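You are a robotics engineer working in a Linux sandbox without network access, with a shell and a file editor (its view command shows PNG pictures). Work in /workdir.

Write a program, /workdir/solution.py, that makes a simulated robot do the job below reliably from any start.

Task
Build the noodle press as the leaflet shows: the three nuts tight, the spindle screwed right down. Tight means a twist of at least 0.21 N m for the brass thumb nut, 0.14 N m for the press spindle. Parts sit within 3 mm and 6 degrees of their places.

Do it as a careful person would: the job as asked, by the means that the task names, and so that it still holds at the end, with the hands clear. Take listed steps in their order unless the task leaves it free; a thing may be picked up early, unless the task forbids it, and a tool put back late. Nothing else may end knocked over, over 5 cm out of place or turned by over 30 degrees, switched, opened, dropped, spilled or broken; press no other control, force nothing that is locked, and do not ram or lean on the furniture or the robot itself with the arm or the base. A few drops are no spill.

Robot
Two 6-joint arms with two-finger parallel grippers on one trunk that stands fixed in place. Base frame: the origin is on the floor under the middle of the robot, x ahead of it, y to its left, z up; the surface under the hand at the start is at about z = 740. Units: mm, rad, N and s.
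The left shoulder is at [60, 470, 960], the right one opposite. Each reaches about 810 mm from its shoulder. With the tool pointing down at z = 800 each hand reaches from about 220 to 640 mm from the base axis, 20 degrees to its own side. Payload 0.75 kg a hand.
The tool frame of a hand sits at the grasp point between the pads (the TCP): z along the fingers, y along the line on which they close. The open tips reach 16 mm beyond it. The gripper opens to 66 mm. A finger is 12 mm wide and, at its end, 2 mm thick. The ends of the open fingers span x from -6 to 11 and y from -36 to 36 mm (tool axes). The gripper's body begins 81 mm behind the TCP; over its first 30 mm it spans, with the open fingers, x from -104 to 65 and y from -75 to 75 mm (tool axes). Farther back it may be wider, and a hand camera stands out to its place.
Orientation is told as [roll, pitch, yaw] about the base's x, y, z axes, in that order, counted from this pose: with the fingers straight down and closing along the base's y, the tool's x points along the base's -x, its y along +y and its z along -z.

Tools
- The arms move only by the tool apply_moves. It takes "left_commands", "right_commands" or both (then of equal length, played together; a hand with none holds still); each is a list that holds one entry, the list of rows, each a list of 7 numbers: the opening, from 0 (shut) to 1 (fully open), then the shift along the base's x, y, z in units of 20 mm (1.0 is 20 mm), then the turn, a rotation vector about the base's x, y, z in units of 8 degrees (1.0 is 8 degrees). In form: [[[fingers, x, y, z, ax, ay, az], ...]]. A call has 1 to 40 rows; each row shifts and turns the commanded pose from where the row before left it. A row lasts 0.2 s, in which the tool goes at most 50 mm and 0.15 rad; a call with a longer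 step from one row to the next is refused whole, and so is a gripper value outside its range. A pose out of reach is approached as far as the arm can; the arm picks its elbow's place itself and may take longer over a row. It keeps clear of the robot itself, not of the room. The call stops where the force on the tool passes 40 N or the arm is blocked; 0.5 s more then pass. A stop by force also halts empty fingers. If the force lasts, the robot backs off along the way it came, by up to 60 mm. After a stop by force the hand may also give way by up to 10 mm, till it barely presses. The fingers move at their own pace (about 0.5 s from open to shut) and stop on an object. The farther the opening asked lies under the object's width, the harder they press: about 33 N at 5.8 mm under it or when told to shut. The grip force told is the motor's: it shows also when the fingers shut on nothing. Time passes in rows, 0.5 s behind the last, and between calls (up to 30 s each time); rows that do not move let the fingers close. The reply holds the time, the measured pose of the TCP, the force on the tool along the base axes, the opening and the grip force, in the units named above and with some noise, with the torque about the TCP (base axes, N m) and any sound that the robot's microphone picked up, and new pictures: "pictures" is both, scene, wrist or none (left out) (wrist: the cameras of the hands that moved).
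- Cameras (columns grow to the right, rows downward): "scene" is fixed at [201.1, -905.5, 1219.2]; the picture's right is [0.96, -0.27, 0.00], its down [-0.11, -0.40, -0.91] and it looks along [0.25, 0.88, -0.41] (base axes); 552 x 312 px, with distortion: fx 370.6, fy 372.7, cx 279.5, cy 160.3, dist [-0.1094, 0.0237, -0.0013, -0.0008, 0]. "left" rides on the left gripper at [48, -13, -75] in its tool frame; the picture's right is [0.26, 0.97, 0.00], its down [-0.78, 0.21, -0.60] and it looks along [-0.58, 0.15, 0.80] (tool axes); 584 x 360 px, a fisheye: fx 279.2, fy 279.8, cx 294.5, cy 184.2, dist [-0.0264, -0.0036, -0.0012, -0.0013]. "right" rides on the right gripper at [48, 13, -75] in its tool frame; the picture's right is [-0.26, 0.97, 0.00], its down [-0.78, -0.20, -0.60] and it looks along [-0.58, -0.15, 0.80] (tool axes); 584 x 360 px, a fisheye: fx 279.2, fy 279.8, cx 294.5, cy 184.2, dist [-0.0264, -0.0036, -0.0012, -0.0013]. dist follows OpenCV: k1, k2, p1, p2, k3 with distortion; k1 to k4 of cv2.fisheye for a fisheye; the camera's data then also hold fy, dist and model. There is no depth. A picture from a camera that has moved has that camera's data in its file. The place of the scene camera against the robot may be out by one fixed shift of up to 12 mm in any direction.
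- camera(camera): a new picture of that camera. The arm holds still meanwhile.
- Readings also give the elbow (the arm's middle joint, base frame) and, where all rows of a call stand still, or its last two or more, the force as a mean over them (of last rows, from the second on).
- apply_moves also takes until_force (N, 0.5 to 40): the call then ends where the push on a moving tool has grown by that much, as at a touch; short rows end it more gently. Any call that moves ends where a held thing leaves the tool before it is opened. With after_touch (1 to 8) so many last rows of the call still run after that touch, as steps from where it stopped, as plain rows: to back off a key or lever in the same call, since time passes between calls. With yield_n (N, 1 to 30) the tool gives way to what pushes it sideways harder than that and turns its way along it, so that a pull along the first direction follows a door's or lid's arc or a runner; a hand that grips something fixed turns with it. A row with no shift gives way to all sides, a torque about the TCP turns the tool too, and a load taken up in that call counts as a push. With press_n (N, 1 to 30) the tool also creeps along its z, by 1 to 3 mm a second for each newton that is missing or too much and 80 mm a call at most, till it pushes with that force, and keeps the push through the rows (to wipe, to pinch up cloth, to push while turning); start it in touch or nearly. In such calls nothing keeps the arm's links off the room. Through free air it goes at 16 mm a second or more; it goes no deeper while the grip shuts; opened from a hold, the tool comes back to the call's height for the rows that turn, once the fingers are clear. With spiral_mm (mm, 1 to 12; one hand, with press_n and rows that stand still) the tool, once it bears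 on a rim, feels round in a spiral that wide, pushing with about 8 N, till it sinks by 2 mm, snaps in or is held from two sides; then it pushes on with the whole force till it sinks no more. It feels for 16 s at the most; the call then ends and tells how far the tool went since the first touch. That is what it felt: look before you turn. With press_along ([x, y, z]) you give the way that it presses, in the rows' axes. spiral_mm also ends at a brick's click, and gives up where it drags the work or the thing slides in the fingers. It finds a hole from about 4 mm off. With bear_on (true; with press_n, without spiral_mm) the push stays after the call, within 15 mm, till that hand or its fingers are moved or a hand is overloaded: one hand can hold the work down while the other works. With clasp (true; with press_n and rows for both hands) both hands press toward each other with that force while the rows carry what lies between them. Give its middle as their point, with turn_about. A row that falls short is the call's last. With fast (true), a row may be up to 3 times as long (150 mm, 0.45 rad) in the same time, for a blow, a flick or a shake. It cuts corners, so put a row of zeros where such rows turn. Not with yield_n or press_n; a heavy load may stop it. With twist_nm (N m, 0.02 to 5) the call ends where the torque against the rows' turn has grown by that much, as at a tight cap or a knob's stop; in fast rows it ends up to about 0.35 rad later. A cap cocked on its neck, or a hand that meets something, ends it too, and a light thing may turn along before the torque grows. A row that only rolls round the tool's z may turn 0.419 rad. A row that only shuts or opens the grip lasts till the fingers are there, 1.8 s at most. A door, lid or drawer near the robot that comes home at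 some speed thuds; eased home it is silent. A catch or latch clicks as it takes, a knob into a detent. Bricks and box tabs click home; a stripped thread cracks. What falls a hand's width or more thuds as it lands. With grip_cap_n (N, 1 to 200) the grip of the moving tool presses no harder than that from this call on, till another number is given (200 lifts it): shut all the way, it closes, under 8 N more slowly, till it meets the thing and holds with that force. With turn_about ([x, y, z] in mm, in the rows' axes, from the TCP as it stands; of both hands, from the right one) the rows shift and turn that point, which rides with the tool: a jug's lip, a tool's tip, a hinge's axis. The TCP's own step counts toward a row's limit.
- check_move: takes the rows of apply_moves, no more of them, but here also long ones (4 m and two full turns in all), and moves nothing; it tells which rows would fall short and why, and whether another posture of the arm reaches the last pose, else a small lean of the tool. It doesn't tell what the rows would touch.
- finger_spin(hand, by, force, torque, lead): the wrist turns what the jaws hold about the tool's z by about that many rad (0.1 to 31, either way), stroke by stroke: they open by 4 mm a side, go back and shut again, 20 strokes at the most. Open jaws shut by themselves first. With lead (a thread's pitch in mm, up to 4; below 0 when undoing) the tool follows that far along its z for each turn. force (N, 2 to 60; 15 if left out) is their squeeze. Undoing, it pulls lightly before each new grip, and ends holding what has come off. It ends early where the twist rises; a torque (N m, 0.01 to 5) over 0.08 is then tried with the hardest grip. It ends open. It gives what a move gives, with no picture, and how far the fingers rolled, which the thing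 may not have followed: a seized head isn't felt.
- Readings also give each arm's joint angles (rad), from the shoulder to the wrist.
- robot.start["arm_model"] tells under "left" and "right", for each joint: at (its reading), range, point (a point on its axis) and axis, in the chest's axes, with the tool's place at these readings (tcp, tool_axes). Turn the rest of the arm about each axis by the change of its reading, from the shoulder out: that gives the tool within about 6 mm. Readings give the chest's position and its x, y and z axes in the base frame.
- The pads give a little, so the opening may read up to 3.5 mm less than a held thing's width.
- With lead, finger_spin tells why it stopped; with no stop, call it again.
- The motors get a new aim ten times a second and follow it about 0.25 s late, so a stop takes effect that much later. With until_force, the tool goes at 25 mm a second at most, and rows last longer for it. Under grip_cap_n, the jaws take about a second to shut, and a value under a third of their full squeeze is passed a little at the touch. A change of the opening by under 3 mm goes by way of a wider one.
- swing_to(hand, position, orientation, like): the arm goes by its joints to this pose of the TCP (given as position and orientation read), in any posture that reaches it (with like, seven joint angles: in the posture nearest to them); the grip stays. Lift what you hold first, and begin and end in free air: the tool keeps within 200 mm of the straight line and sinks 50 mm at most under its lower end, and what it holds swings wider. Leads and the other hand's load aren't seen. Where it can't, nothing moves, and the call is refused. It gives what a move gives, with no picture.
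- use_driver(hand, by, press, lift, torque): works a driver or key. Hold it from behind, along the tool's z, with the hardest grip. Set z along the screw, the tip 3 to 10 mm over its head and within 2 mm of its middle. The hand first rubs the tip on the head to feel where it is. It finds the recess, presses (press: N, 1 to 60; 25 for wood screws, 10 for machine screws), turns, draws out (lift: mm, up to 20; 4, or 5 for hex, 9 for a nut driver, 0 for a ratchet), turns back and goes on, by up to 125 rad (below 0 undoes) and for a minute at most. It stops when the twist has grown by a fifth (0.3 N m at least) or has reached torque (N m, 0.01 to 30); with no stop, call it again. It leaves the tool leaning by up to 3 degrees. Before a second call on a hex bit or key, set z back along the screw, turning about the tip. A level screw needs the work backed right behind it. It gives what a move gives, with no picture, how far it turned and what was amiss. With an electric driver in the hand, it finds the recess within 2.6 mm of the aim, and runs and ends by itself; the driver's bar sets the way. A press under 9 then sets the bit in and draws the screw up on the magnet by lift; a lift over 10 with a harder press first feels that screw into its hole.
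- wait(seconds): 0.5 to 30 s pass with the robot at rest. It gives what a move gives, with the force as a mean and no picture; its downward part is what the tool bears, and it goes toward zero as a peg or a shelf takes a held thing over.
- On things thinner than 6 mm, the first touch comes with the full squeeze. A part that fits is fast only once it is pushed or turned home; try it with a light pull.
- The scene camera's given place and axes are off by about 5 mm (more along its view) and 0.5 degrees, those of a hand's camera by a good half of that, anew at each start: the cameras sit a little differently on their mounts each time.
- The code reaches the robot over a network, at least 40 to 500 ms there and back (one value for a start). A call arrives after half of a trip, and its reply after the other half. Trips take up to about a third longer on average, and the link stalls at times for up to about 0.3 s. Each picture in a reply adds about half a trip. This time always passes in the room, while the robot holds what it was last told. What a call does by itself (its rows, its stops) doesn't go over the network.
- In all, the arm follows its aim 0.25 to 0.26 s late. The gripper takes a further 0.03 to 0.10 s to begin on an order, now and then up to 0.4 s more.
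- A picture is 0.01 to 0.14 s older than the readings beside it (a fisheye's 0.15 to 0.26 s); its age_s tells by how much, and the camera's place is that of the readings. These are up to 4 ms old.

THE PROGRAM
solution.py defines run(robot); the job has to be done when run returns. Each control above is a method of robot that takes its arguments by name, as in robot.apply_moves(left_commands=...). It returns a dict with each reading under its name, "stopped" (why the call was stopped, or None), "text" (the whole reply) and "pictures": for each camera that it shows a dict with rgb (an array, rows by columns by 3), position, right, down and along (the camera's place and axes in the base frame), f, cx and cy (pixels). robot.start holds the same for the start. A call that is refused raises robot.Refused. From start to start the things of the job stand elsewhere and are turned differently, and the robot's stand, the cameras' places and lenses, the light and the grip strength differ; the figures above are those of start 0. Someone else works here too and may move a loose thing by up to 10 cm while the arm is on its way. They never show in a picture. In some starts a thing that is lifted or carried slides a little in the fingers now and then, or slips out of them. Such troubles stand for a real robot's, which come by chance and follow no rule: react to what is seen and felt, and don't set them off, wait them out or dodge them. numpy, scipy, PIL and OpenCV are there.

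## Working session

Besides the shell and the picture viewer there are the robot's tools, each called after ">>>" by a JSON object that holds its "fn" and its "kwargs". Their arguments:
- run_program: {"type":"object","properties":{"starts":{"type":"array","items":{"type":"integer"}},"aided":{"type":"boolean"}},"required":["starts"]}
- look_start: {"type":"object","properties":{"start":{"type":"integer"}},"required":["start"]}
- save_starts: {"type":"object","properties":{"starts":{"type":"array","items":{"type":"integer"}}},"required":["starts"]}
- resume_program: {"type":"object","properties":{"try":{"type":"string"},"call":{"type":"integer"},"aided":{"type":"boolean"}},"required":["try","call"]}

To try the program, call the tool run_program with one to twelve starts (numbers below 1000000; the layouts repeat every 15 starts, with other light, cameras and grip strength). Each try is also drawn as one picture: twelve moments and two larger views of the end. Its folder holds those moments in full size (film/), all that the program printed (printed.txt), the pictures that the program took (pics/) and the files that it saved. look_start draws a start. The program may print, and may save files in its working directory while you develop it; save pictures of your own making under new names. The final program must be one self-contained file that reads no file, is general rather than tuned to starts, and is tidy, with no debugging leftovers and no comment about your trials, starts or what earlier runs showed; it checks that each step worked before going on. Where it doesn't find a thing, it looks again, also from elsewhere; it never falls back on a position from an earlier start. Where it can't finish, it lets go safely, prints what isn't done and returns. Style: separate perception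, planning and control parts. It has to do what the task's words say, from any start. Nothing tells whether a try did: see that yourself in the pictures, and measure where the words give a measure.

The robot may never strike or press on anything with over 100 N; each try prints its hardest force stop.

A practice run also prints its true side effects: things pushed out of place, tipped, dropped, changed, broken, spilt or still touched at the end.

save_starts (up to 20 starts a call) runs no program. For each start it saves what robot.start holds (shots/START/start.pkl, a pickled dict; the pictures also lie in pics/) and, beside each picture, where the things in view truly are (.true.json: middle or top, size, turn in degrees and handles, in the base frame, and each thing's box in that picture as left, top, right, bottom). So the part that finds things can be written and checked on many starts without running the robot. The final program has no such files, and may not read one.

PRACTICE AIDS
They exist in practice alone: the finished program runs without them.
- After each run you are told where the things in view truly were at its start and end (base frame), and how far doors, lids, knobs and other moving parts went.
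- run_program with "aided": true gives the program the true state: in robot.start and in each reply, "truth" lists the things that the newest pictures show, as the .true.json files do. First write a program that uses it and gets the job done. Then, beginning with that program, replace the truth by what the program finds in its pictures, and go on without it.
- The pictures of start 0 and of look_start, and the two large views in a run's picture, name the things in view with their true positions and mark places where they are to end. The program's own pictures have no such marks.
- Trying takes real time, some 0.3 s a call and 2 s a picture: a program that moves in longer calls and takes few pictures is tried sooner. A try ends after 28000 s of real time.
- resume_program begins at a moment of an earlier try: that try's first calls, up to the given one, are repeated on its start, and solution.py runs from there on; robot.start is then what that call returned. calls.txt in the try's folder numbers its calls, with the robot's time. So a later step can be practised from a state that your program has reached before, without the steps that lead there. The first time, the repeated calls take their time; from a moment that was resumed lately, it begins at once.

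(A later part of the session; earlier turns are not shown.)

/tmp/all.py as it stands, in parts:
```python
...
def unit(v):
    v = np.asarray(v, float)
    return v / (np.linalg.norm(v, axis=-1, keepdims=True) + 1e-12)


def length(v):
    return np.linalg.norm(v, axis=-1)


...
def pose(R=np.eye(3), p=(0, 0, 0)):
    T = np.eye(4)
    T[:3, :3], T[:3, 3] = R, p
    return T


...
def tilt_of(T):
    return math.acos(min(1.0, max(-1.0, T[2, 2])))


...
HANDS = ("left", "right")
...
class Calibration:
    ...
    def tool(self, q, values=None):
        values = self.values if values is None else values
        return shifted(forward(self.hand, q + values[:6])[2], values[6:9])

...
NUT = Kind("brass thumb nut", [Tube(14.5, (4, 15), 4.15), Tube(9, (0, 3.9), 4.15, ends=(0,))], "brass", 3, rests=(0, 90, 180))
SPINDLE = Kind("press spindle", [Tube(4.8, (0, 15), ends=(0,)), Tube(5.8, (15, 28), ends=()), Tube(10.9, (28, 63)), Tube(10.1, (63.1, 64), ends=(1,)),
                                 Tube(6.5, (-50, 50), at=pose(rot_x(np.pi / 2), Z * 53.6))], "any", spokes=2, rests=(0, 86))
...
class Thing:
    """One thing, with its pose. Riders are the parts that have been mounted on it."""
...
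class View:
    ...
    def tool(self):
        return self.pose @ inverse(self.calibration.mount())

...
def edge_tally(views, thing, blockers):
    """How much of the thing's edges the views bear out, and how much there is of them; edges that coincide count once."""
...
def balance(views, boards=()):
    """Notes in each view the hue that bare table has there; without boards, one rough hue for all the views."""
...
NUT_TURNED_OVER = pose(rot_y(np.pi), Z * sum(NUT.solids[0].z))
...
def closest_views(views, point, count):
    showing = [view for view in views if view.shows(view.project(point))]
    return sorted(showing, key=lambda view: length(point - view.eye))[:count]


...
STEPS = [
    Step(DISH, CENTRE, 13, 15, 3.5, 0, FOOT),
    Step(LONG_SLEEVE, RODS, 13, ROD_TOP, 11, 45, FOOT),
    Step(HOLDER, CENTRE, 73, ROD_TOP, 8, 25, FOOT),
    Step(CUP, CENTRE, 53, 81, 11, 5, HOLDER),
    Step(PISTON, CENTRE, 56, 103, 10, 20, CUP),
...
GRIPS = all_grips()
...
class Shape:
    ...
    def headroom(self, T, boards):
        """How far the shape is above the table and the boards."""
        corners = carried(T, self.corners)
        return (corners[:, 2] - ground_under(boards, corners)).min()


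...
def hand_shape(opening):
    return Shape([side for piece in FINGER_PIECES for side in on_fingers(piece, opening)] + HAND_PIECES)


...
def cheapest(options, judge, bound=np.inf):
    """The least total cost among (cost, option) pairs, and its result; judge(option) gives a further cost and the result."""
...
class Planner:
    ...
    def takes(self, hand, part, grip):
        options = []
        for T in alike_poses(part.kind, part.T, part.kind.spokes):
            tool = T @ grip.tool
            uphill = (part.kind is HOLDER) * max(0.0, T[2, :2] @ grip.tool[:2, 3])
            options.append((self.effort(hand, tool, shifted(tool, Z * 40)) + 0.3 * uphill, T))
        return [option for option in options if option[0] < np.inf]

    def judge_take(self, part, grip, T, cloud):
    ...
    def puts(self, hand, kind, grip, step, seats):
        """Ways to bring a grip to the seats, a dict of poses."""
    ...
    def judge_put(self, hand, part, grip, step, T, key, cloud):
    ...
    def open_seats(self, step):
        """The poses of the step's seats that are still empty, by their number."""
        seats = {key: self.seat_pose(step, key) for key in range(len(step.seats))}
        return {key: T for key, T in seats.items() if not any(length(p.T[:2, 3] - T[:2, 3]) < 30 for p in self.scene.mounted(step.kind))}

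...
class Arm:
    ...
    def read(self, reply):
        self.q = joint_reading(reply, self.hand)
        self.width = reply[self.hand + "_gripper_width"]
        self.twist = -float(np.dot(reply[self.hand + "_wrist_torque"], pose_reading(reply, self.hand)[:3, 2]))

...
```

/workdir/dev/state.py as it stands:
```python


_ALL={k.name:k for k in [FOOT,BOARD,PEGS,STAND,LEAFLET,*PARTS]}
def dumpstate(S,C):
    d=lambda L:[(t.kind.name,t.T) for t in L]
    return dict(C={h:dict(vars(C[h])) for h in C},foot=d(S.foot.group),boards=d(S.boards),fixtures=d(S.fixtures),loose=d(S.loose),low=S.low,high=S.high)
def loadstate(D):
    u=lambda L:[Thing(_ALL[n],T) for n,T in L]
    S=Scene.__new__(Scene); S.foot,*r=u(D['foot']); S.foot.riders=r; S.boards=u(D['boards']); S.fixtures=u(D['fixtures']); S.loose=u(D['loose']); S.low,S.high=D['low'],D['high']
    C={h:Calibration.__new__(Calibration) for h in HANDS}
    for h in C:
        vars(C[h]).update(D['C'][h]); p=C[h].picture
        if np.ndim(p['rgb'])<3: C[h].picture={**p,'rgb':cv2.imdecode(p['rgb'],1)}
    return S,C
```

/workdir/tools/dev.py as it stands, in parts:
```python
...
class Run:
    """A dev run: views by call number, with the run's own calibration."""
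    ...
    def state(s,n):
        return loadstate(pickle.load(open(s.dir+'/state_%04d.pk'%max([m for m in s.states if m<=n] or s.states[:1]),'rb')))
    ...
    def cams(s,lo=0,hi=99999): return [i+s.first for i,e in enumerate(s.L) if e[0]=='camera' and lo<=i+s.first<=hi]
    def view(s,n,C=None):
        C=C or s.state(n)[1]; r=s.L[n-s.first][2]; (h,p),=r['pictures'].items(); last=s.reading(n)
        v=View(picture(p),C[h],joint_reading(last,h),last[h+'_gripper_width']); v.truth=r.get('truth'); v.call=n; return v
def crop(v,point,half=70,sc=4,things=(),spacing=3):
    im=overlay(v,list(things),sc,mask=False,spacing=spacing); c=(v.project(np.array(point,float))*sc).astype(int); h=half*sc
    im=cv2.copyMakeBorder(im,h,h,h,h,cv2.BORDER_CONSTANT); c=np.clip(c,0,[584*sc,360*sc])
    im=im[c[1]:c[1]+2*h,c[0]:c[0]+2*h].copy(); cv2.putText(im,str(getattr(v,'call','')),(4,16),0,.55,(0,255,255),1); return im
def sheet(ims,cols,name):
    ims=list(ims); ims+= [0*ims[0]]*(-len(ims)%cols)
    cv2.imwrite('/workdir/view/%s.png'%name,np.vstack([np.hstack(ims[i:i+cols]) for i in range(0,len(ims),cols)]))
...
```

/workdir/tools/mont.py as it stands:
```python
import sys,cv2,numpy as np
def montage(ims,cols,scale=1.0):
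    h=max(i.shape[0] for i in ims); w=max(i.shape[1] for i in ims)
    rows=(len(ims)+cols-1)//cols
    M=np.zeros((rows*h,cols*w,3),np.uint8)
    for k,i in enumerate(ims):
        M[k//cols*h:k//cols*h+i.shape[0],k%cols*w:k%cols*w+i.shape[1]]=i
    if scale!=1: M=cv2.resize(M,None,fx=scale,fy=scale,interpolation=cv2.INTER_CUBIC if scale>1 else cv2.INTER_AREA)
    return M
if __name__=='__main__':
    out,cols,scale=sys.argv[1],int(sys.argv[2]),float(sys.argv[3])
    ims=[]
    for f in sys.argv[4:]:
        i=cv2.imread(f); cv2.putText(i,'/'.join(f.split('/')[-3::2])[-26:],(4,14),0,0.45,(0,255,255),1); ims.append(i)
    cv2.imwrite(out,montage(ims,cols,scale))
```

```bash
cd /workdir; cp -r src bak/src_024a; python tools/tr.py 023_start110 530-590 | cut -c1-260
```

```text
533 1332s close True w27.3 miss (1,0.8,2)(0.4,-0.2,0.2)
535 1346s enter
536 1346s held 0.62 nut (420.8,-135.6,915.1) t2.1 err(-2.2,-0.6,0.1) t1 slid (-1.4,-0.1,-0.2)(0.1,0.7,0.1)
536 1346s track 0.71 foot (350.4,-164.6,815.2) t0.1 err(-2.6,-0.6,1.2) t0
536 1346s seat gap (-4.6,-3.3,-23.8)(-1.6,-1.3,0) miss (3.3,1.1,1.7)(0.9,0.3,-0.1) w27.3
539 1352s held 0.62 nut (418.9,-137,921.9) t179.1 err(-2.1,-1,3.9) t1 slid (7.5,0.1,-17.3)(-0.3,179.4,0.6)
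539 1352s track 0.67 foot (350.6,-164.6,815.3) t0.2 err(-2.4,-0.6,1.3) t0
539 1352s seat gap (-2.3,-2,-45.5)(-30.4,-176.3,-0.1) miss (2.8,1.6,4.8)(0.4,-0.6,0.1) w27.3
539 1352s !! SETBACK the nut has swung too far in the fingers
539 1352s RECOVER [ 350.5 -161.3 815.9]
542 1364s held 0.36 nut (388.2,-484,788) t91.3 err(-2.8,-4,0) t89 slid (-0.3,0.2,0.7)(0.7,-0.2,0.3)
544 1370s let go, miss (1.1,-0.5,4.9)(0,0,0.2) w27.3
547 1373s track 0.49 nut (394.2,-482.8,763.9) t95.0 err(-2.8,-4.8,-1.1) t90
556 1399s track 0.28 nut (396.1,-483.3,764.1) t94.4 err(-0.9,-5.3,-0.9) t90
556 1399s track 0.60 spindle (473.6,-393.8,782.3) t0.0 err(-1.4,-1.8,0.3) t0
556 1399s hint 0.01 nut (346,-234.4,886.7) t4.0 err(48,-113.4,-4.3) t0 gap (5.5,0.4,-4.9)(3.3,2.1,0)
556 1399s hint 0.00 nut (416,-142.3,881.8) t9.4 err(118,-21.3,-9.2) t0 gap (0,-2.2,-9.6)(8.8,-3.5,0)
556 1399s state, cpu 228
556 1399s CARRY right nut (453.7,66.2,757.8) t0.0 err(-2.3,1.2,0.8) t0 lean 24>24 w28 to (340,-234,884) drop 0
558 1410s track 0.62 nut (452.8,65.6,758.1) t0.0 err(-3.2,0.6,1.1) t0
563 1422s close True w27.3 miss (-2.5,1.4,0.3)(0.4,-0.4,0)
564 1428s enter
565 1428s held 0.70 nut (341,-233.3,914.9) t0.6 err(-2,0.7,1.9) t1 slid (-0.1,-0.1,-1.7)(0.1,-0.2,0)
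565 1428s track 0.71 foot (349.6,-163.2,817.1) t1.1 err(-3.4,0.8,3.1) t0
565 1428s seat gap (-0.3,0.6,-21)(-0.8,0.8,0) miss (1.4,1.2,-0.2)(0.6,0.2,-0.1) w27.3
567 1434s push, miss (0.1,-0.3,-0.5)(0,0.2,0)
569 1436s held 0.67 nut (341,-232.7,892.9) t0.4 err(-2,0.3,1.9) t0 slid (0.1,0.1,-0.3)(0.1,-1.6,0)
569 1436s track 0.68 foot (349.7,-163,817) t1.1 err(-3.3,1,3) t0
569 1436s seat gap (-0.1,0.2,0.9)(-0.5,1.4,0) miss (0.7,0.3,1.4)(0,0.1,0.3) w27.3
569 1436s entered
569 1436s let go, miss (0.7,0.3,1.4)(0,0.1,0.3) w27.3
572 1440s track 0.69 foot (350.3,-163.3,816.6) t0.9 err(-2.7,0.7,2.6) t0
572 1440s seated 0.67 nut (341.2,-233,892.3) t0.1 err(-1.8,0,1.3) t0 gap (0.1,-0.3,-1.1)(0.1,-0.9,0)
572 1440s state, cpu 230
572 1440s CARRY right nut (394.3,-478.9,757.6) t177.1 err(-2.7,-0.9,-7.4) t90 lean 45>44 w28 to (517,-238,754) DOWN drop 0
574 1450s track 0.36 nut (393.5,-483.5,758.7) t173.6 err(-3.5,-5.5,-6.3) t90
579 1462s close True w27.3 miss (0.5,-0.9,1)(-0.1,-0.4,-0.3)
582 1475s held 0.53 nut (515.7,-237.1,770.8) t18.4 err(-3.3,-1.1,-0.2) t19 slid (6.9,-0.5,9.3)(-0.1,-83.5,-3.1)
583 1482s stopped: stopped in row 24 (right hand): the force on the tool passed its limit at 47 N (the readings are from after the stop) ['0.22'] {}
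583 1482s !! SETBACK the right arm was stopped in row 24 (right hand): the force on the tool passed its limit at 47 N (the readings are from after the stop)
583 1482s RECOVER [ 516.7 -237.6 754.3]
586 1494s held 0.62 nut (560.8,-289.4,779.7) t0.2 err(-4.2,-0.4,-0.3) t0 slid (-0.1,-0.1,0.2)(-0.1,-0.4,0.1)
588 1500s let go, miss (3.1,1.7,5.4)(0.6,-0.3,-0.1) w27.3
```

```bash
cd /workdir; cat tools/dev.py; cat tools/fliptest.py; cat dev/chaos.py; ls runs/023_start110 | head -20; head -c 1500 runs/023_start110/calls.txt
```

```text
import glob,pickle,sys,time,os
_src=''.join(open(f).read() for f in sorted(glob.glob('/workdir/src/*.py')))
open('/tmp/all.py','w').write(_src)
exec(compile(_src,'/tmp/all.py','exec'))
exec(open('/workdir/tools/mont.py').read().split('if __name__')[0])
np.set_printoptions(suppress=True,linewidth=200,precision=2)
KINDS={'iron press foot':FOOT,'catch dish':DISH,'long steel sleeve':LONG_SLEEVE,'short black sleeve':SHORT_SLEEVE,'red cup holder':HOLDER,'brass noodle cup':CUP,'piston':PISTON,'blue bridge':BRIDGE,'brass thumb nut':NUT,'press spindle':SPINDLE}
def readlog(run):
    if os.path.exists(run+'/log.pkl'):
        return [('start',{},e[1]) if len(e)==2 else e for e in pickle.load(open(run+'/log.pkl','rb'))]
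    f=open(run+'/log.pk','rb'); L=[]
    while True:
        try: L.append(pickle.load(f))
        except Exception: return L
def picture(p):
    return p if np.ndim(p['rgb'])==3 else {**p,'rgb':cv2.imdecode(p['rgb'],1)}
def loadviews(run,limit=999,first=False):
    L=readlog(run); C={h:Calibration(h,L[0][2]) for h in HANDS}; V=[]; last={}
    for i,(n,k,r) in enumerate(L):
        if 'left_position' in r or 'right_position' in r: last={**last,**r}
        if i==0 and not first: continue
        for h,p in (r.get('pictures') or {}).items():
            if h in HANDS and len(V)<limit:
                v=View(picture(p),C[h],joint_reading(last,h),last[h+'_gripper_width']); v.truth=r.get('truth'); v.call=i; V.append(v)
    return V,C
def truths(V):
    T=[]
    for v in V:
        for t in v.truth or []:
            if not any(u['name']==t['name'] and length(np.subtract(u['centre'],t['centre']))<6 for u in T): T.append(t)
    return T
def truemid(t):
    c=np.array(t['centre'],float)
    if KINDS.get(t['name']) in (HOLDER,BRIDGE): c=c-rot_z(np.radians(t['yaw']))@[0,17.6,0]
    return c
def truething(t):
    k=KINDS[t['name']]; p=truemid(t); p[2]=t['foot_top_z'][0]
    return Thing(k,pose(rot_z(np.radians(t['yaw'])),p))
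def overlay(v,things,sc=1,blockers=None,mask=True,spacing=5):
    im=cv2.resize(v.rgb[...,::-1],None,fx=sc,fy=sc,interpolation=cv2.INTER_CUBIC).copy()
    if mask:
        cs,_=cv2.findContours(cv2.resize(v.clear,None,fx=sc,fy=sc),cv2.RETR_LIST,cv2.CHAIN_APPROX_NONE); cv2.drawContours(im,cs,-1,(255,0,255),1)
    bl=[p for t in things for p in t.group if p.kind is not BOARD] if blockers is None else blockers
    for o in things:
        for q in (v.project(v.edges(o,bl,spacing)[0])+.5)*sc-.5: cv2.circle(im,(int(q[0]*8),int(q[1]*8)),6,(0,255,0),-1,cv2.LINE_AA,3)
    return im
SURV=sorted(glob.glob('/workdir/runs/01[34]_start*'))
def ground(run):
    V,C=loadviews(run,16)
    for h in HANDS: calibrate_mount([v for v in V if v.calibration.hand==h])
    for v in V: v.place()
    foot,boards=find_ground(V); return V,C,foot,boards
def cached(run):
    f='/tmp/g_%s.pk'%os.path.basename(run)
    if not os.path.exists(f):
        V,C,foot,boards=ground(run); l=find_leaflet(V,boards)
        pickle.dump(({h:vars(C[h]) for h in C},[v.twist for v in V],[t.T for t in [foot,l,*boards]]),open(f,'wb'))
    c,tw,Ts=pickle.load(open(f,'rb')); V,C=loadviews(run,16)
    for h in C: vars(C[h]).update(c[h])
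    for v,t in zip(V,tw): v.twist=t; v.place()
    foot,l,*boards=[Thing(k,T) for k,T in zip([FOOT,LEAFLET,BOARD,BOARD],Ts)]
    balance(V,boards); return V,C,foot,boards,l
exec(open('/workdir/dev/state.py').read())

class Run:
    """A dev run: views by call number, with the run's own calibration."""
    def __init__(s,name):
        s.dir='/workdir/runs/'+name; s.L=readlog(s.dir); s.first=int(open(s.dir+'/trace.txt').readline().split()[0])
        s.states=sorted(int(f[-7:-3]) for f in glob.glob(s.dir+'/state_*.pk'))
    def state(s,n):
        return loadstate(pickle.load(open(s.dir+'/state_%04d.pk'%max([m for m in s.states if m<=n] or s.states[:1]),'rb')))
    def reading(s,n):
        last={}
        for _,_,r in s.L[max(0,n-s.first-4):n-s.first+1]: last.update(r)
        return last
    def cams(s,lo=0,hi=99999): return [i+s.first for i,e in enumerate(s.L) if e[0]=='camera' and lo<=i+s.first<=hi]
    def view(s,n,C=None):
        C=C or s.state(n)[1]; r=s.L[n-s.first][2]; (h,p),=r['pictures'].items(); last=s.reading(n)
        v=View(picture(p),C[h],joint_reading(last,h),last[h+'_gripper_width']); v.truth=r.get('truth'); v.call=n; return v
def crop(v,point,half=70,sc=4,things=(),spacing=3):
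    im=overlay(v,list(things),sc,mask=False,spacing=spacing); c=(v.project(np.array(point,float))*sc).astype(int); h=half*sc
    im=cv2.copyMakeBorder(im,h,h,h,h,cv2.BORDER_CONSTANT); c=np.clip(c,0,[584*sc,360*sc])
    im=im[c[1]:c[1]+2*h,c[0]:c[0]+2*h].copy(); cv2.putText(im,str(getattr(v,'call','')),(4,16),0,.55,(0,255,255),1); return im
def sheet(ims,cols,name):
    ims=list(ims); ims+= [0*ims[0]]*(-len(ims)%cols)
    cv2.imwrite('/workdir/view/%s.png'%name,np.vstack([np.hstack(ims[i:i+cols]) for i in range(0,len(ims),cols)]))
def near_truth(v,kind,p):
    c=[t for t in v.truth if KINDS.get(t['name']) is kind]
    return min(c,key=lambda t:length(truemid(t)-p)) if c else None
import sys
_a=sys.argv[1:]; sys.argv=sys.argv[:1]
exec(open('/workdir/tools/plansim.py').read())
rng=np.random.default_rng(int(_a[0])); kind=eval(_a[1]); tilts=eval(_a[2])
for name in _a[3:]:
    R=Run(name); st=[s for s in STEPS if s.kind is kind][0]
    for n in R.states:
        S,C=R.state(n); P=Planner(S,C)
        if P.next_seats() and P.next_seats()[0][0] is st: break
    else: continue
    for tilt in tilts:
        S,C=R.state(n); P=Planner(S,C); part=[p for p in S.loose if p.kind is kind][0]
        S.loose=[p for p in S.loose if p.kind is not kind]; cloud=S.cloud()
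        while True:
            p=np.r_[S.foot.middle[:2]+rng.uniform(-1,1,2)*[200,330],0]
            if p[0]>230 and p[0]<620 and length(cloud[:,:2]-p[:2]).min()>kind.reach+8 and on_boards(S.boards,p,20)==on_boards(S.boards,p,-20): break
        part.T=shifted(resting(kind,rot_z(rng.uniform(0,7))@rot_y(np.radians(tilt))),p+Z*ground_under(S.boards,p)); S.loose.append(part)
        o='%s t%d @%d,%d:'%(name,tilt,*p[:2]); T0=time.time()
        try:
            for _ in range(7):
                t0=time.time(); c=P.next_carry(st); o+=show(P,c,t0); c.part.T=c.put.T
                if c.step is st: break
            else: o+=' !!! loop'
        except Setback as e: o+=' !!! '+str(e)
        print(o,'(%d s)'%(time.time()-T0),flush=True)


def _HOOK(job):
    global PATIENCE
    PATIENCE = 10
    rng = np.random.default_rng(int(abs(job.arms["left"].q).sum() * 1e6) % 2 ** 31)
    others = [DISH, DISH, LONG_SLEEVE, HOLDER, CUP, CUP, PISTON, PISTON, SHORT_SLEEVE, BRIDGE, BRIDGE]
    todo = [others[i] for i in rng.choice(len(others), 3, replace=False)] + [NUT] + [SPINDLE] * int(rng.random() < 0.85)
    flip = rng.random() < 0.45
    _say("CHAOS", [k.name for k in todo], flip)
    fresh = []
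    _wrap(Job, "take", after=lambda r, s, arm, carry: fresh.append(1))
    settle = Arm.settle
    def chaotic(s, rows=(), **k):
        if not (s.load and fresh):
            return settle(s, rows, **k)
        fresh.clear()
        if s.load.kind not in todo or length((s.tool[:3, 3] - job.scene.foot.middle)[:2]) < 90:
            return settle(s, rows, **k)
        todo.remove(s.load.kind)
        wide = min(1.0, (s.width + 16) / FULL_OPENING)
        if s.load.kind is NUT and flip:
            s.rewind()
            try:
                spot = job.planner.free_spots(s.load, [s.hand])[0][0][:3, 3]
                for lean, roll in ((2.1, 0), (2.1, 3.0), (2.1, -3.0), (1.9, 0), (1.7, 0)):
                    tool = outward(s.hand, np.r_[spot[:2], 900], lean, roll)
                    if s.reaches(tool): break
                rows = job.rows_lift(s) + job.rows_to(s, tool) + [s.row()] * 2
                cut = len(rows)
            except Setback:
                s.rewind(); todo.append(NUT); raise
            rows = rows + [[0, 0, 0, 0, 0, 0, 0]] * 3
        else:
            cut = min(len(rows) - 3, int(rng.integers(7, 19)))
        rows = rows[:cut] + [[wide] + r[1:] for r in rows[cut:cut + 3]]
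        stopped = _play({s: rows}); s.opening = 0
        if not stopped:
            s.rebase()
            q0 = s.q
            s.robot.apply_moves(**{s.hand + "_commands": [[[0, 0, 0, 0, 0, 0, 0]] * 2]})
            r = s.robot.apply_moves(**{s.hand + "_commands": [[[0, 0, 0, 0, 0, 0, 0], [0, 0, 0, 0.1, 0, 0, 0]]]})
            s.read(r); s.rebase()
        _say("CHAOS dropped", s.load.kind.name, "at", _v(s.tool[:3, 3]), "row", cut)
        raise Setback("dropped on purpose")
    Arm.settle = chaotic
    screw = Job.screw
    Job.screw = lambda s, part: s.tight.append(part) if part.kind is NUT and part.T[2, 2] > 0.9 and len(s.tight) < 2 else screw(s, part)
    undone = Job.undone
    Job.undone = lambda s: [] if _R[0].t > 1900 else undone(s)
calls.txt
film
film.png
log.pk
pics
printed.txt
solution.py
state_0027.pk
state_0042.pk
state_0062.pk
state_0076.pk
state_0089.pk
state_0108.pk
state_0131.pk
state_0156.pk
state_0172.pk
state_0196.pk
state_0209.pk
state_0232.pk
state_0249.pk
1 4.9 s apply_moves
2 5.1 s camera
3 5.5 s camera
4 10.0 s apply_moves
5 10.2 s camera
6 10.6 s camera
7 14.5 s apply_moves
8 14.7 s camera
9 15.1 s camera
10 18.6 s apply_moves
11 18.9 s camera
12 19.2 s camera
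13 26.0 s apply_moves
14 26.3 s camera
15 26.6 s camera
16 33.3 s apply_moves
17 33.6 s camera
18 34.0 s camera
19 37.5 s apply_moves
20 37.8 s camera
21 38.2 s camera
22 42.1 s apply_moves
23 42.3 s camera
24 42.7 s camera
25 47.2 s apply_moves
26 47.5 s camera
27 47.8 s camera
28 80.7 s apply_moves
29 87.2 s apply_moves
30 87.5 s camera
31 90.3 s apply_moves
32 92.7 s apply_moves
33 95.0 s apply_moves
34 96.2 s apply_moves
35 102.7 s apply_moves
36 103.0 s camera
37 105.9 s apply_moves
38 108.2 s apply_moves
39 110.4 s apply_moves
40 111.4 s apply_moves
41 113.5 s apply_moves
42 113.8 s camera
43 121.0 s apply_moves
44 121.3 s camera
45 124.0 s apply_moves
46 126.4 s apply_moves
47 128.8 s apply_moves
48 131.1 s apply_moves
49 132.3 s apply_moves
50 134.6 s apply_moves
51 136.0 s apply_moves
52 137.1 s apply_moves
53 138.3 s apply_moves
54 139.4 s apply_moves
55 146.6 s apply_moves
56 146.9 s camera
57 154.1 s apply_moves
58 154.3 s camera
59 157.5 s apply_moves
60 157.8 s camera
61 161.0 s apply_moves
62 161.2 s camera
63 170.8 s apply_moves
64 171.0 s camera
65 173.7 s apply_moves
66 176.1 s apply_moves
67 178.5 s apply_moves
68 179.7 s apply_moves
69 183.6 s apply_moves
70 183.8 s camera
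71 186.6 s apply_moves
72 189.0 s apply_moves
73 191.2 s apply_moves
74 192.
```

```bash
cd /workdir; export OPENBLAS_NUM_THREADS=1; cat > /tmp/a.py <<'E'
exec(open('/workdir/tools/dev.py').read())
R=Run('023_start110')
ims=[]
for n,p in ((536,(420,-136,915)),(539,(419,-137,918)),(542,(388,-484,788)),(547,(394,-482,764)),(574,(394,-482,764)),(582,(515,-237,770))):
    v=R.view(n); ims.append(crop(v,p,half=60,sc=4))
sheet(ims,3,'a')
E
python /tmp/a.py; python tools/tr.py 023_start110 480-533 | cut -c1-220; cat tools/held2.py
```

```text
484 1212s close True w27.9 miss (0.2,0.6,0.9)(0,0.2,0)
485 1218s enter
486 1218s held 0.57 nut (297.1,-120.7,914.6) t1.6 err(-2.9,2.3,1.6) t1 slid (-0.2,0.2,-0.9)(-0.9,1.3,0.6)
486 1218s track 0.62 foot (350.5,-161.5,815.7) t0.7 err(-2.5,2.5,1.7) t0
486 1218s seat gap (-1.2,2.6,-21.9)(-1,0.9,0) miss (1.2,-0.7,0.9)(-0.1,0.1,0.1) w27.9
490 1229s push, miss (0.4,2,-0.7)(0.2,-0.2,-0.2)
491 1231s wiggle, miss (1.4,-0.7,8)(-0.9,-0.3,0.2)
493 1235s held 0.61 nut (295.2,-117.1,897.9) t0.5 err(-2.8,1.9,1.9) t1 slid (0.1,0,0.2)(0,0.6,0)
493 1235s track 0.60 foot (350.4,-161,816.2) t0.5 err(-2.6,3,2.2) t0
493 1235s seat gap (0.4,-0.4,-5)(-0.1,0,0) miss (-0.7,0.9,8)(-0.9,-0.2,0.2) w27.9
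495 1238s held 0.60 nut (296.6,-118.3,914.7) t1.1 err(-2.4,1.7,1.7) t1 slid (-0.3,0.2,0.4)(-0.2,-0.2,0.1)
495 1238s track 0.60 foot (350.6,-161.2,815.7) t0.7 err(-2.4,2.8,1.7) t0
495 1238s seat gap (-0.6,0.2,-21.8)(-0.5,0.1,0) miss (0.4,-0.2,0.4)(0,-0.1,0.1) w27.9
499 1249s push, miss (-2.4,-0.8,-0.8)(0.1,0.1,-0.4)
500 1251s wiggle, miss (-0.6,-2,7.6)(-0.9,-0.5,-0.1)
502 1255s held 0.60 nut (292.4,-118.8,898.2) t0.9 err(-2.6,1.2,1.2) t1 slid (-0.1,-0.2,0.2)(0.5,-0.1,-0.4)
502 1255s track 0.57 foot (350.5,-161.3,816.1) t0.4 err(-2.5,2.7,2.1) t0
502 1255s seat gap (3.3,1,-5.3)(0.6,-0.4,0) miss (-1.9,-0.2,8)(-0.7,-0.1,0) w27.9
504 1258s held 0.56 nut (293.2,-119.6,910.2) t1.3 err(-2.8,1.4,1.2) t1 slid (-0.1,0.1,0.3)(-0.1,0.1,0.1)
504 1258s track 0.60 foot (350.4,-161.2,815.6) t0.6 err(-2.6,2.8,1.6) t0
504 1258s seat gap (2.6,1.7,-17.6)(-0.2,-0.8,0) miss (-1.2,-0.9,-4.3)(0.2,0.3,0.1) w27.9
508 1268s push, miss (0.7,-3.3,6.1)(-0.8,-0.2,0.1)
509 1271s wiggle, miss (0.2,-0.5,7.6)(-0.8,-0.3,0.3)
511 1274s held 0.64 nut (295.6,-115.4,897.8) t0.3 err(-3.4,1.6,1.8) t1 slid (0.4,-0.1,-0.8)(0,0,0)
511 1274s track 0.60 foot (350.5,-161.2,815.9) t0.5 err(-2.5,2.8,1.9) t0
511 1274s seat gap (0.2,-2.2,-5.1)(0.4,0.3,0) miss (-1.3,0.9,7.4)(-0.6,-0.2,-0.2) w27.9
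513 1278s held 0.56 nut (296.1,-115.2,910.6) t0.7 err(-2.9,1.8,1.6) t1 slid (-0.1,0,0)(-0.2,-0.2,0.2)
513 1278s track 0.61 foot (350.7,-161.2,815.7) t0.5 err(-2.3,2.8,1.7) t0
513 1278s seat gap (-0.1,-2.6,-17.9)(-0.1,-0.1,0) miss (-0.7,0.9,-4.3)(0.2,0.3,0.3) w27.9
517 1288s push, miss (-0.5,0.5,-1.6)(0.2,-0.1,0)
518 1291s wiggle, miss (0,-2.3,5.6)(-0.5,-0.1,-0.1)
520 1294s held 0.61 nut (295.1,-118.2,892.5) t0.1 err(-2.9,2.8,1.5) t0 slid (-0.5,0.1,0.5)(0,0.4,0)
520 1294s track 0.56 foot (350.5,-161.6,815.5) t0.4 err(-2.5,2.4,1.5) t0
520 1294s seat gap (0.4,-0.1,-0.3)(0.1,0.4,0) miss (-0.4,-1.7,2.5)(-0.8,-0.5,0.1) w27.6
520 1294s entered
520 1294s let go, miss (-0.4,-1.7,2.5)(-0.8,-0.5,0.1) w27.6
523 1299s track 0.61 foot (350.5,-161.3,815.9) t0.5 err(-2.5,2.7,1.9) t0
523 1299s seated 0.63 nut (295.7,-119.6,891.2) t0.0 err(-2.3,1.4,0.2) t0 gap (0,-1.7,-1.6)(-0.4,-0.4,0)
523 1299s state, cpu 218
523 1299s CARRY right nut (523.2,8.7,757.3) t0.0 err(-1.8,0.7,0.3) t0 lean 24>25 w28 to (416,-136,884) drop 0
527 1318s track 0.70 nut (520.7,8.1,757.7) t0.0 err(-4.3,0.1,0.7) t0
533 1332s close True w27.3 miss (1,0.8,2)(0.4,-0.2,0.2)
exec(open('/workdir/tools/dev.py').read())
import re
# replays track_held on recorded views: compares with the run's result and looks for flips
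only=sys.argv[1]
for name in sys.argv[2:]:
    R=Run(name); T=open(R.dir+'/trace.txt').read(); seen=set(); out=[]
    for m in re.finditer(r'(?m)^ *(\d+) +\S+ +held (\S+) (.*?) \((.*?)\) t(\S+) (?:err\S+ t(\d+) )?slid \((.*?)\)\((.*?)\)',T):
        n=int(m[1])
        if n in seen or (only not in m[3] and float(m[2])>.36): continue
        seen.add(n); S,C=R.state(n); v=R.view(n,C); kind=_ALL[m[3]]; mid=np.array(eval(m[4]))
        tilt=float(m[5])
        if tilt>8: continue
        cands=[p for p in S.loose if p.kind is kind]
        yaw=heading(S.foot.T[:3,0]) if kind.spokes==3 else 0
        part=Thing(kind,pose(rot_z(yaw),mid-kind.middle)); S.loose=[p for p in S.loose if p.kind is not kind]+[part]
        ih=inverse(v.tool)@part.T; t0=time.time()
        mg=[]
        def fh(views,thing,bl):
            if thing.kind is NUT:
                o=[b for b in bl if b is not thing]; a,b=(edge_tally(views,t,o) for t in (thing,Thing(NUT,thing.T@NUT_TURNED_OVER))); mg.append((b-a)@[1,-.1]/a[1]); mg.append(np.degrees(np.arcsin(length(np.cross(thing.T[:3,2],unit(thing.middle-views[0].eye))))))
        find_hub=fh
        a=S.track_held(v,part,ih)
        if kind is NUT and mg and float(m[2])>.36: out.append("%d:%.3f@%.0f%s"%(n,mg[0],mg[1],'' if int(m[6] or 0)<20 else 'T'+m[6]))
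        else: out.append('\n   %d %s was %s now %.2f tilt %.0f true %s (%.1fs)'%(n,kind.name,m[2],a,np.degrees(tilt_of(part.T)),m[6],time.time()-t0))
    print(name,' '.join(out),flush=True)
```

View /workdir/view/a.png

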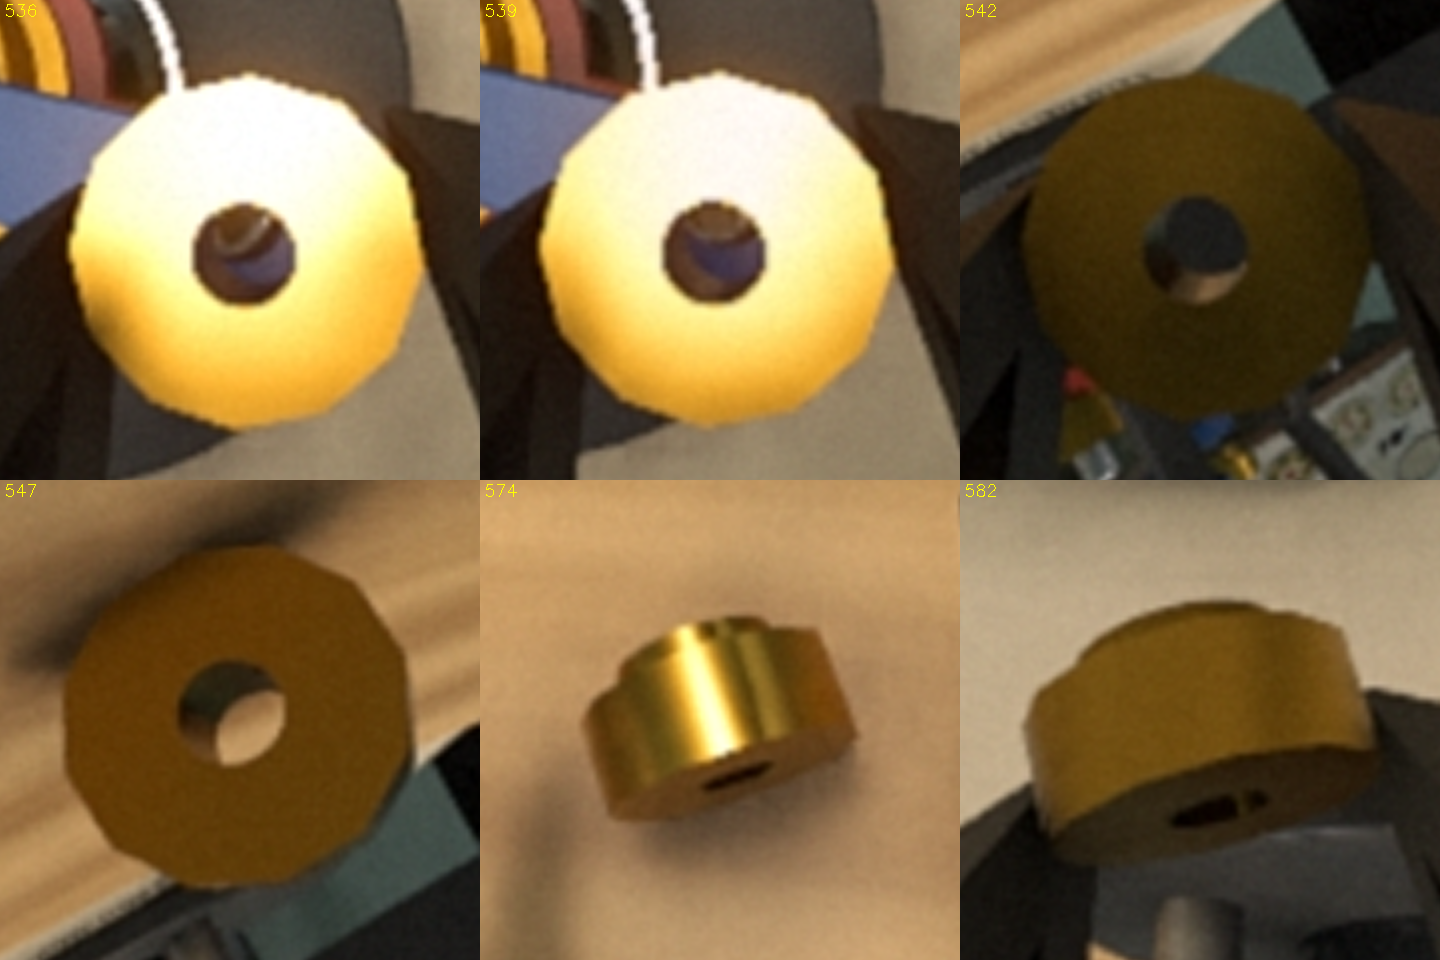

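```bash
cd /workdir; export OPENBLAS_NUM_THREADS=1; cat > tools/hub2.py <<'E'
exec(open('/workdir/tools/dev.py').read())
import re
# margins of the flip test at the hover looks before taking a nut
for name in sys.argv[1:]:
    R=Run(name); T=open(R.dir+'/trace.txt').read(); out=[]; cams=set(R.cams())
    for m in re.finditer(r'(?m)^ *(\d+) +\S+ +track (\S+) nut \((.*?)\) t(\S+) err\S+ t(\d+)',T):
        n=int(m[1])
        if n not in cams or float(m[2])<.36 or n-2 in cams and n-4 in cams: continue
        S,C=R.state(n); v=R.view(n,C); mid=np.array(eval(m[3]))
        if float(m[4])>8: continue
        part=Thing(NUT,pose(p=mid-NUT.middle)); S.loose=[p for p in S.loose if p.kind is not NUT]
        balance([v],S.boards)
        a,b=(edge_tally([v],t,S.things) for t in (part,Thing(NUT,part.T@NUT_TURNED_OVER)))
        out.append('%d:%.3f@%.0f%s'%(n,(b-a)@[1,-.1]/a[1],np.degrees(np.arcsin(length(np.cross(Z,unit(part.middle-v.eye))))),'' if int(m[5])<20 else 'T'+m[5]))
    print(name,' '.join(out),flush=True)
E
python tools/hub2.py $(cd runs; ls -d 022_* 023_*)
```

```text
022_start100 
022_start101 
022_start102 
022_start103 
022_start104 
022_start91 
022_start93 
022_start94 
022_start95 
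022_start97 
022_start98 
022_start99 
023_start105 
023_start106 
023_start107 
023_start109 
023_start110 
023_start112 
023_start113 
023_start114 
023_start116 
023_start117 
023_start118 
023_start119 
```

```bash
cd /workdir; grep -n "no way" runs/023_start107/trace.txt runs/023_start119/trace.txt runs/023_start114/trace.txt| head -20; cat tools/plansim.py
```

```text
runs/023_start107/trace.txt:650: 721 1629.7 !! SETBACK no way to take the press spindle to its place
runs/023_start107/trace.txt:671: 754 1707.7 !! SETBACK no way to take the press spindle to its place
runs/023_start107/trace.txt:692: 787 1758.3 !! SETBACK no way to take the press spindle to its place
runs/023_start107/trace.txt:713: 820 1809.3 !! SETBACK no way to take the press spindle to its place
runs/023_start119/trace.txt:93: 111  272.4 !! SETBACK no way to take the catch dish to its place
runs/023_start119/trace.txt:128: 141  320.7 !! SETBACK no way to take the catch dish to its place
runs/023_start114/trace.txt:324: 386  925.2 !! SETBACK no way to take the blue bridge to its place
exec(open('/workdir/tools/dev.py').read())
ab=lambda k:k.name.split()[-1][:3] if 'sleeve' not in k.name else k.name[0].upper()
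lean=lambda T:round(np.degrees(np.arccos(min(1,-T[2,2]))))
def cc(P,c):
    cl=P.scene.cloud([c.part]); tk=c.take.T@c.grip.tool; tp=c.put.T@c.grip.tool
    return c.grip.cost+P.judge_take(c.part,c.grip,c.take.T,cl)[0]+P.judge_put(c.hand,c.part,c.grip,c.step,c.put.T,0,cl)[0]+P.effort(c.hand,tk,tk)+P.effort(c.hand,tp,tp)
def show(P,c,t0,cost=None):
    tk=c.take.T@c.grip.tool; tp=c.put.T@c.grip.tool
    cal=P.calibrations[c.hand]
    route(P.scene,cal,cal.joints(shifted(tk,Z*40)),cal.joints(shifted(tp,Z*(LOOKING_GAP+(c.step.entry if c.step is SET_DOWN else ROD_TOP)-c.step.rest))),c.grip.width,c.part,inverse(c.grip.tool))
    return ' %s:%s%d>%d%s%s'%(ab(c.part.kind),c.hand[0],lean(tk),lean(tp),'d%d'%c.put.drop if c.put.drop else '','@%d,%d'%tuple(c.put.T[:2,3])+'~'*int(c.put.T[2,2]<.5) if c.step is SET_DOWN else '')+'(%.0f)'%cc(P,c)+('[%ds]'%(time.time()-t0) if time.time()-t0>12 else '')
for n in map(int,sys.argv[1:]):
    S,C=loadstate(pickle.load(open('/tmp/s_%d.pk'%(30+n),'rb'))); P=Planner(S,C); o='%d:'%n; T0=time.time()
    try:
        for _ in range(12):
            t0=time.time(); d=next_drag(P,np.inf if 'DRAG' in o else 720)
            if not d: break
            c=clearing_carry(P,d)
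            if c: o+=show(P,c,t0); c.part.T=c.put.T; continue
            pin=(S.foot.T@RODS[d.rod])[:2,3]; tr,tu=trailed(S.foot.T[:2,3],pin,d.shift[None,:2])
            S.foot.move_to(pose(rot_z(tu[0])@S.foot.T[:3,:3],(*tr[0,-1],740))); o+=' DRAG%s%d(%d,%d)->(%d,%d)'%(d.hand[0],lean(d.tool),*d.shift[:2],*tr[0,-1])
        for step in STEPS:
            for _ in range(10):
                if not P.open_seats(step): break
                t0=time.time(); c=P.next_carry(step); o+=show(P,c,t0); c.part.T=c.put.T
                if c.step is step: S.loose.remove(c.part); S.foot.riders.append(c.part)
    except Setback as e: o+=' !!! '+str(e)
    print(o,'(%d s)'%(time.time()-T0),flush=True)
```

```bash
cd /workdir; export OPENBLAS_NUM_THREADS=1; grep -m3 "track.*nut" runs/022_start100/trace.txt; sed -i 's/ +track (\\S+) nut / +track (\\S+) brass thumb nut /' tools/hub2.py; python tools/hub2.py $(cd runs; ls -d 022_* 023_*)
```

```text
 387  871.1     track 0.60 brass thumb nut (488.7,132.0,756.9) t0.0 err(2.7,2.0,-0.1) t0
 404  907.1     track 0.63 brass thumb nut (458.6,205.2,756.9) t0.0 err(3.6,2.2,-0.1) t0
 406  909.8     track 0.63 brass thumb nut (458.5,205.1,756.8) t0.0 err(3.5,2.1,-0.2) t0
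022_start100 387:-0.117@29 404:-0.115@31 424:-0.075@11 438:-0.060@12 441:-0.114@30
022_start101 314:-0.117@29 331:-0.141@38 346:-0.059@13 360:-0.098@13 363:-0.109@20
022_start102 263:-0.132@66 263:-0.156@67 296:nan@66 296:-0.111@68 296:nan@68 329:nan@65 329:-0.119@67 329:-0.151@67 362:nan@65 362:-0.125@67 362:nan@67 395:nan@66 395:-0.099@68 395:nan@68 428:nan@65 428:-0.125@66 428:-0.103@67 461:-0.111@67 461:nan@68 494:nan@66 494:-0.093@67 494:nan@68 527:nan@65 527:-0.116@66 527:-0.075@67 560:nan@66 560:-0.017@67 560:nan@68 593:nan@66 593:-0.097@67 593:-0.129@68
022_start103 363:-0.112@29 380:-0.130@29 423:0.107@8 435:0.005@6 438:-0.104@29
022_start104 372:-0.165@31 389:-0.115@40 408:-0.091@26 421:-0.103@25 424:-0.116@30
022_start91 358:-0.086@22 375:-0.082@22 416:-0.063@6
022_start93 319:-0.127@19 334:-0.058@21 352:-0.107@29
022_start94 381:-0.100@23 404:-0.085@23 460:-0.094@54 463:-0.104@19 466:-0.108@21
022_start95 216:-0.102@64 216:nan@66 216:-0.092@57 491:-0.145@38 512:-0.137@37
022_start97 387:-0.124@30 404:-0.104@45 421:-0.075@14 434:-0.140@13 438:-0.153@12
022_start98 359:-0.107@21 410:-0.139@30 426:-0.001@7 459:-0.123@40 462:-0.086@27
022_start99 330:-0.143@31 355:-0.141@40 383:-0.089@22 396:-0.065@23 399:-0.101@19
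023_start105 413:-0.067@23 447:-0.152@33 461:-0.116@41
023_start106 392:nan@71 392:nan@69 392:nan@69
023_start107 500:-0.083@21 535:-0.132@39 580:-0.029@12 592:-0.067@11 595:-0.107@28
023_start109 60:-0.151@69 60:nan@68 468:-0.155@28 478:-0.164@31 499:-0.114@21 520:-0.055@12 542:-0.122@40 563:-0.148@31
023_start110 429:-0.131@36 475:-0.100@64 475:nan@66 478:-0.114@55 527:0.078@8 591:-0.162@56
023_start112 148:nan@69 148:-0.091@68 148:-0.095@67 181:nan@70 181:-0.098@69 181:-0.092@69 256:nan@69 256:-0.044@68 256:-0.086@67 289:nan@69 289:-0.096@69 289:-0.102@67 322:nan@70 322:-0.081@69 322:-0.086@69 355:nan@69 355:-0.070@68 355:-0.089@67 388:nan@69 388:-0.095@69 388:-0.078@68
023_start113 278:0.096@64 278:nan@68 278:nan@67 311:nan@66 311:nan@69 311:nan@68 344:0.082@64 344:nan@68 344:nan@67 377:0.126@64 377:nan@69 377:nan@67 410:nan@66 410:nan@69 410:nan@68
023_start114 416:nan@65 416:nan@67 416:-0.128@63 439:-0.143@30 449:-0.127@30 471:-0.146@40 492:-0.061@12 526:-0.099@29
023_start116 399:-0.102@67 399:-0.000@64 399:nan@65 432:-0.159@69 432:nan@66 432:nan@67 465:-0.098@68 465:-0.098@64 465:nan@65 498:-0.095@68 498:nan@64 498:nan@66 531:-0.147@69 531:nan@66 531:nan@67
023_start117 426:-0.096@29 439:-0.117@31 462:-0.028@12 483:-0.115@40 505:-0.048@6 526:-0.136@32
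023_start118 
023_start119 141:0.000@67 141:nan@66 141:-0.105@68/workdir/tools/hub2.py:14: RuntimeWarning: invalid value encountered in scalar divide
  out.append('%d:%.3f@%.0f%s'%(n,(b-a)@[1,-.1]/a[1],np.degrees(np.arcsin(length(np.cross(Z,unit(part.middle-v.eye))))),'' if int(m[5])<20 else 'T'+m[5]))
```

```bash
cd /workdir; python tools/tr.py 023_start107 680-725 | cut -c1-200; python tools/tr.py 023_start119 60-180 | cut -c1-200 | grep -v "track 0.[5-9]"
```

```text
680 1545s close True w21.1 miss (-0.5,0.1,1.5)(-0.1,0.1,-0.3)
683 1551s CHAOS dropped spindle at (463.5,-129.9,952.7) row 13
683 1551s !! SETBACK dropped on purpose
683 1551s RECOVER [ 507.6 -215.6 782. ]
693 1569s track 0.67 foot (391.3,-48.6,816.7) t0.3 err(2.3,-0.6,2.7) t0
693 1569s hint 0.13 spindle (394.4,-49,909.1) t1.6 err(-140.6,87,158.1) t90 gap (1.1,-1.1,6.1)(0,1.6,59.5)
721 1629s track 0.64 foot (391,-48.5,816.4) t0.3 err(2,-0.5,2.4) t0
721 1629s hint 0.09 spindle (391.8,-46.9,917) t1.1 err(-143.2,89.1,166) t90 gap (0.7,1.5,14)(-0.5,-1,75.9)
721 1629s state, cpu 246
721 1629s !! SETBACK no way to take the spindle to its place
721 1629s RECOVER None
60 147s track 0.49 piston (322.7,35.6,782.9) t0.0 err(2.7,-2.4,1.9) t0
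60 147s track 0.41 long (300.8,173.9,780.6) t0.0 err(1.8,-2.1,0.6) t0
60 147s state, cpu 33
60 147s CARRY right short (327.1,-41.7,749.9) t89.8 err(2.1,-1.7,0.9) t90 lean 42>48 w18 to (559,-540,740) DOWN drop 0
69 177s close True w17.6 miss (1,-0.4,0.9)(-0.1,0,-0.3)
72 188s held 0.64 short (562.4,-533.1,788) t1.3 err(1.4,-4.1,-1) t179 slid (0.7,-0.2,-1.9)(-0.1,0.9,-0.1)
75 195s let go, miss (1.7,1,3.1)(-0.1,-0.7,-0.1) w17.6
78 198s state, cpu 39
78 198s DRAG right 0 (-128,16,0) (367.7,-90)
89 223s pulled (-126.1,16.6,0) of (-128,16,0)
92 226s state, cpu 40
92 226s CARRY right dish (360.7,-423.3,761.5) t0.0 err(1.7,-3.3,0.5) t0 lean 27>27 w3 to (368,-95,753) drop 0
98 249s close True w3.1 miss (-2.2,-0.7,0.3)(-0.3,0.1,-0.4)
101 255s CHAOS dropped dish at (386,-135.9,1013.9) row 12
101 255s !! SETBACK dropped on purpose
101 255s RECOVER [ 360.7 -423.3 761.5]
111 272s hint 0.29 dish (363.1,-93.3,749) t3.8 err(46.1,84.7,-12) t167 gap (-6.5,2.1,-15.5)(0.4,3.7,0)
111 272s state, cpu 50
111 272s !! SETBACK no way to take the dish to its place
111 272s RECOVER None
141 320s state, cpu 53
141 320s !! SETBACK no way to take the dish to its place
147 334s END cpu 54 rss 247
```

```bash
cd /workdir; export OPENBLAS_NUM_THREADS=1; cat > /tmp/a.py <<'E'
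import sys; sys.argv=sys.argv[:1]
exec(open('/workdir/tools/plansim.py').read())
R=Run('023_start107'); S,C=R.state(721); P=Planner(S,C)
part=[p for p in S.loose if p.kind is SPINDLE][0]
print(part.T, part.middle, np.degrees(tilt_of(part.T)), S.foot.middle, [b.T[:3,3] for b in S.boards], [(t.kind.name,t.middle) for t in S.fixtures+S.loose])
st=STEPS[-1]; seats=P.open_seats(st)
cloud=S.cloud(without=[part])
for hand in HANDS:
  for i,g in enumerate(GRIPS[SPINDLE]):
    tk=P.takes(hand,part,g); pt=P.puts(hand,SPINDLE,g,st,seats)
    if tk:
        a=cheapest(tk,lambda T:P.judge_take(part,g,T,cloud))[0]
        b=cheapest(pt,lambda c:P.judge_put(hand,part,g,st,*c,cloud))[0] if pt else None
        if a<np.inf or b is not None and b<np.inf and abs(g.tool[2,2])<.75: print(hand,i,g.lean,'toolz',g.tool[:3,2],'take %.1f'%a,'put',b, [round(hand_shape(25).headroom(T@g.tool,S.boards),1) for _,T in tk])
ims=[crop(v,part.middle,half=100,sc=3,things=[part]) for v in closest_views([R.view(n,C) for n in R.cams(694,721)],part.middle,3)]
sheet(ims,3,'a')
E
python /tmp/a.py
```

```text
[[   0.03   -0.32    0.95  508.34]
 [   0.13    0.94    0.32 -147.64]
 [  -0.99    0.11    0.07  748.38]
 [   0.      0.      0.      1.  ]] [ 538.63 -137.51  750.51] 86.18779064659542 [391.64 -48.25 814.71] [array([406.52, 217.  , 740.01]), array([ 382.76, -325.36,  739.98])] [('leaflet', array([651.88, -39.91, 871.42])), ('pegs', array([406.52, 217.  , 751.01])), ('spindle stand', array([ 382.76, -325.36,  755.98])), ('press spindle', array([ 538.63, -137.51,  750.51]))]
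```

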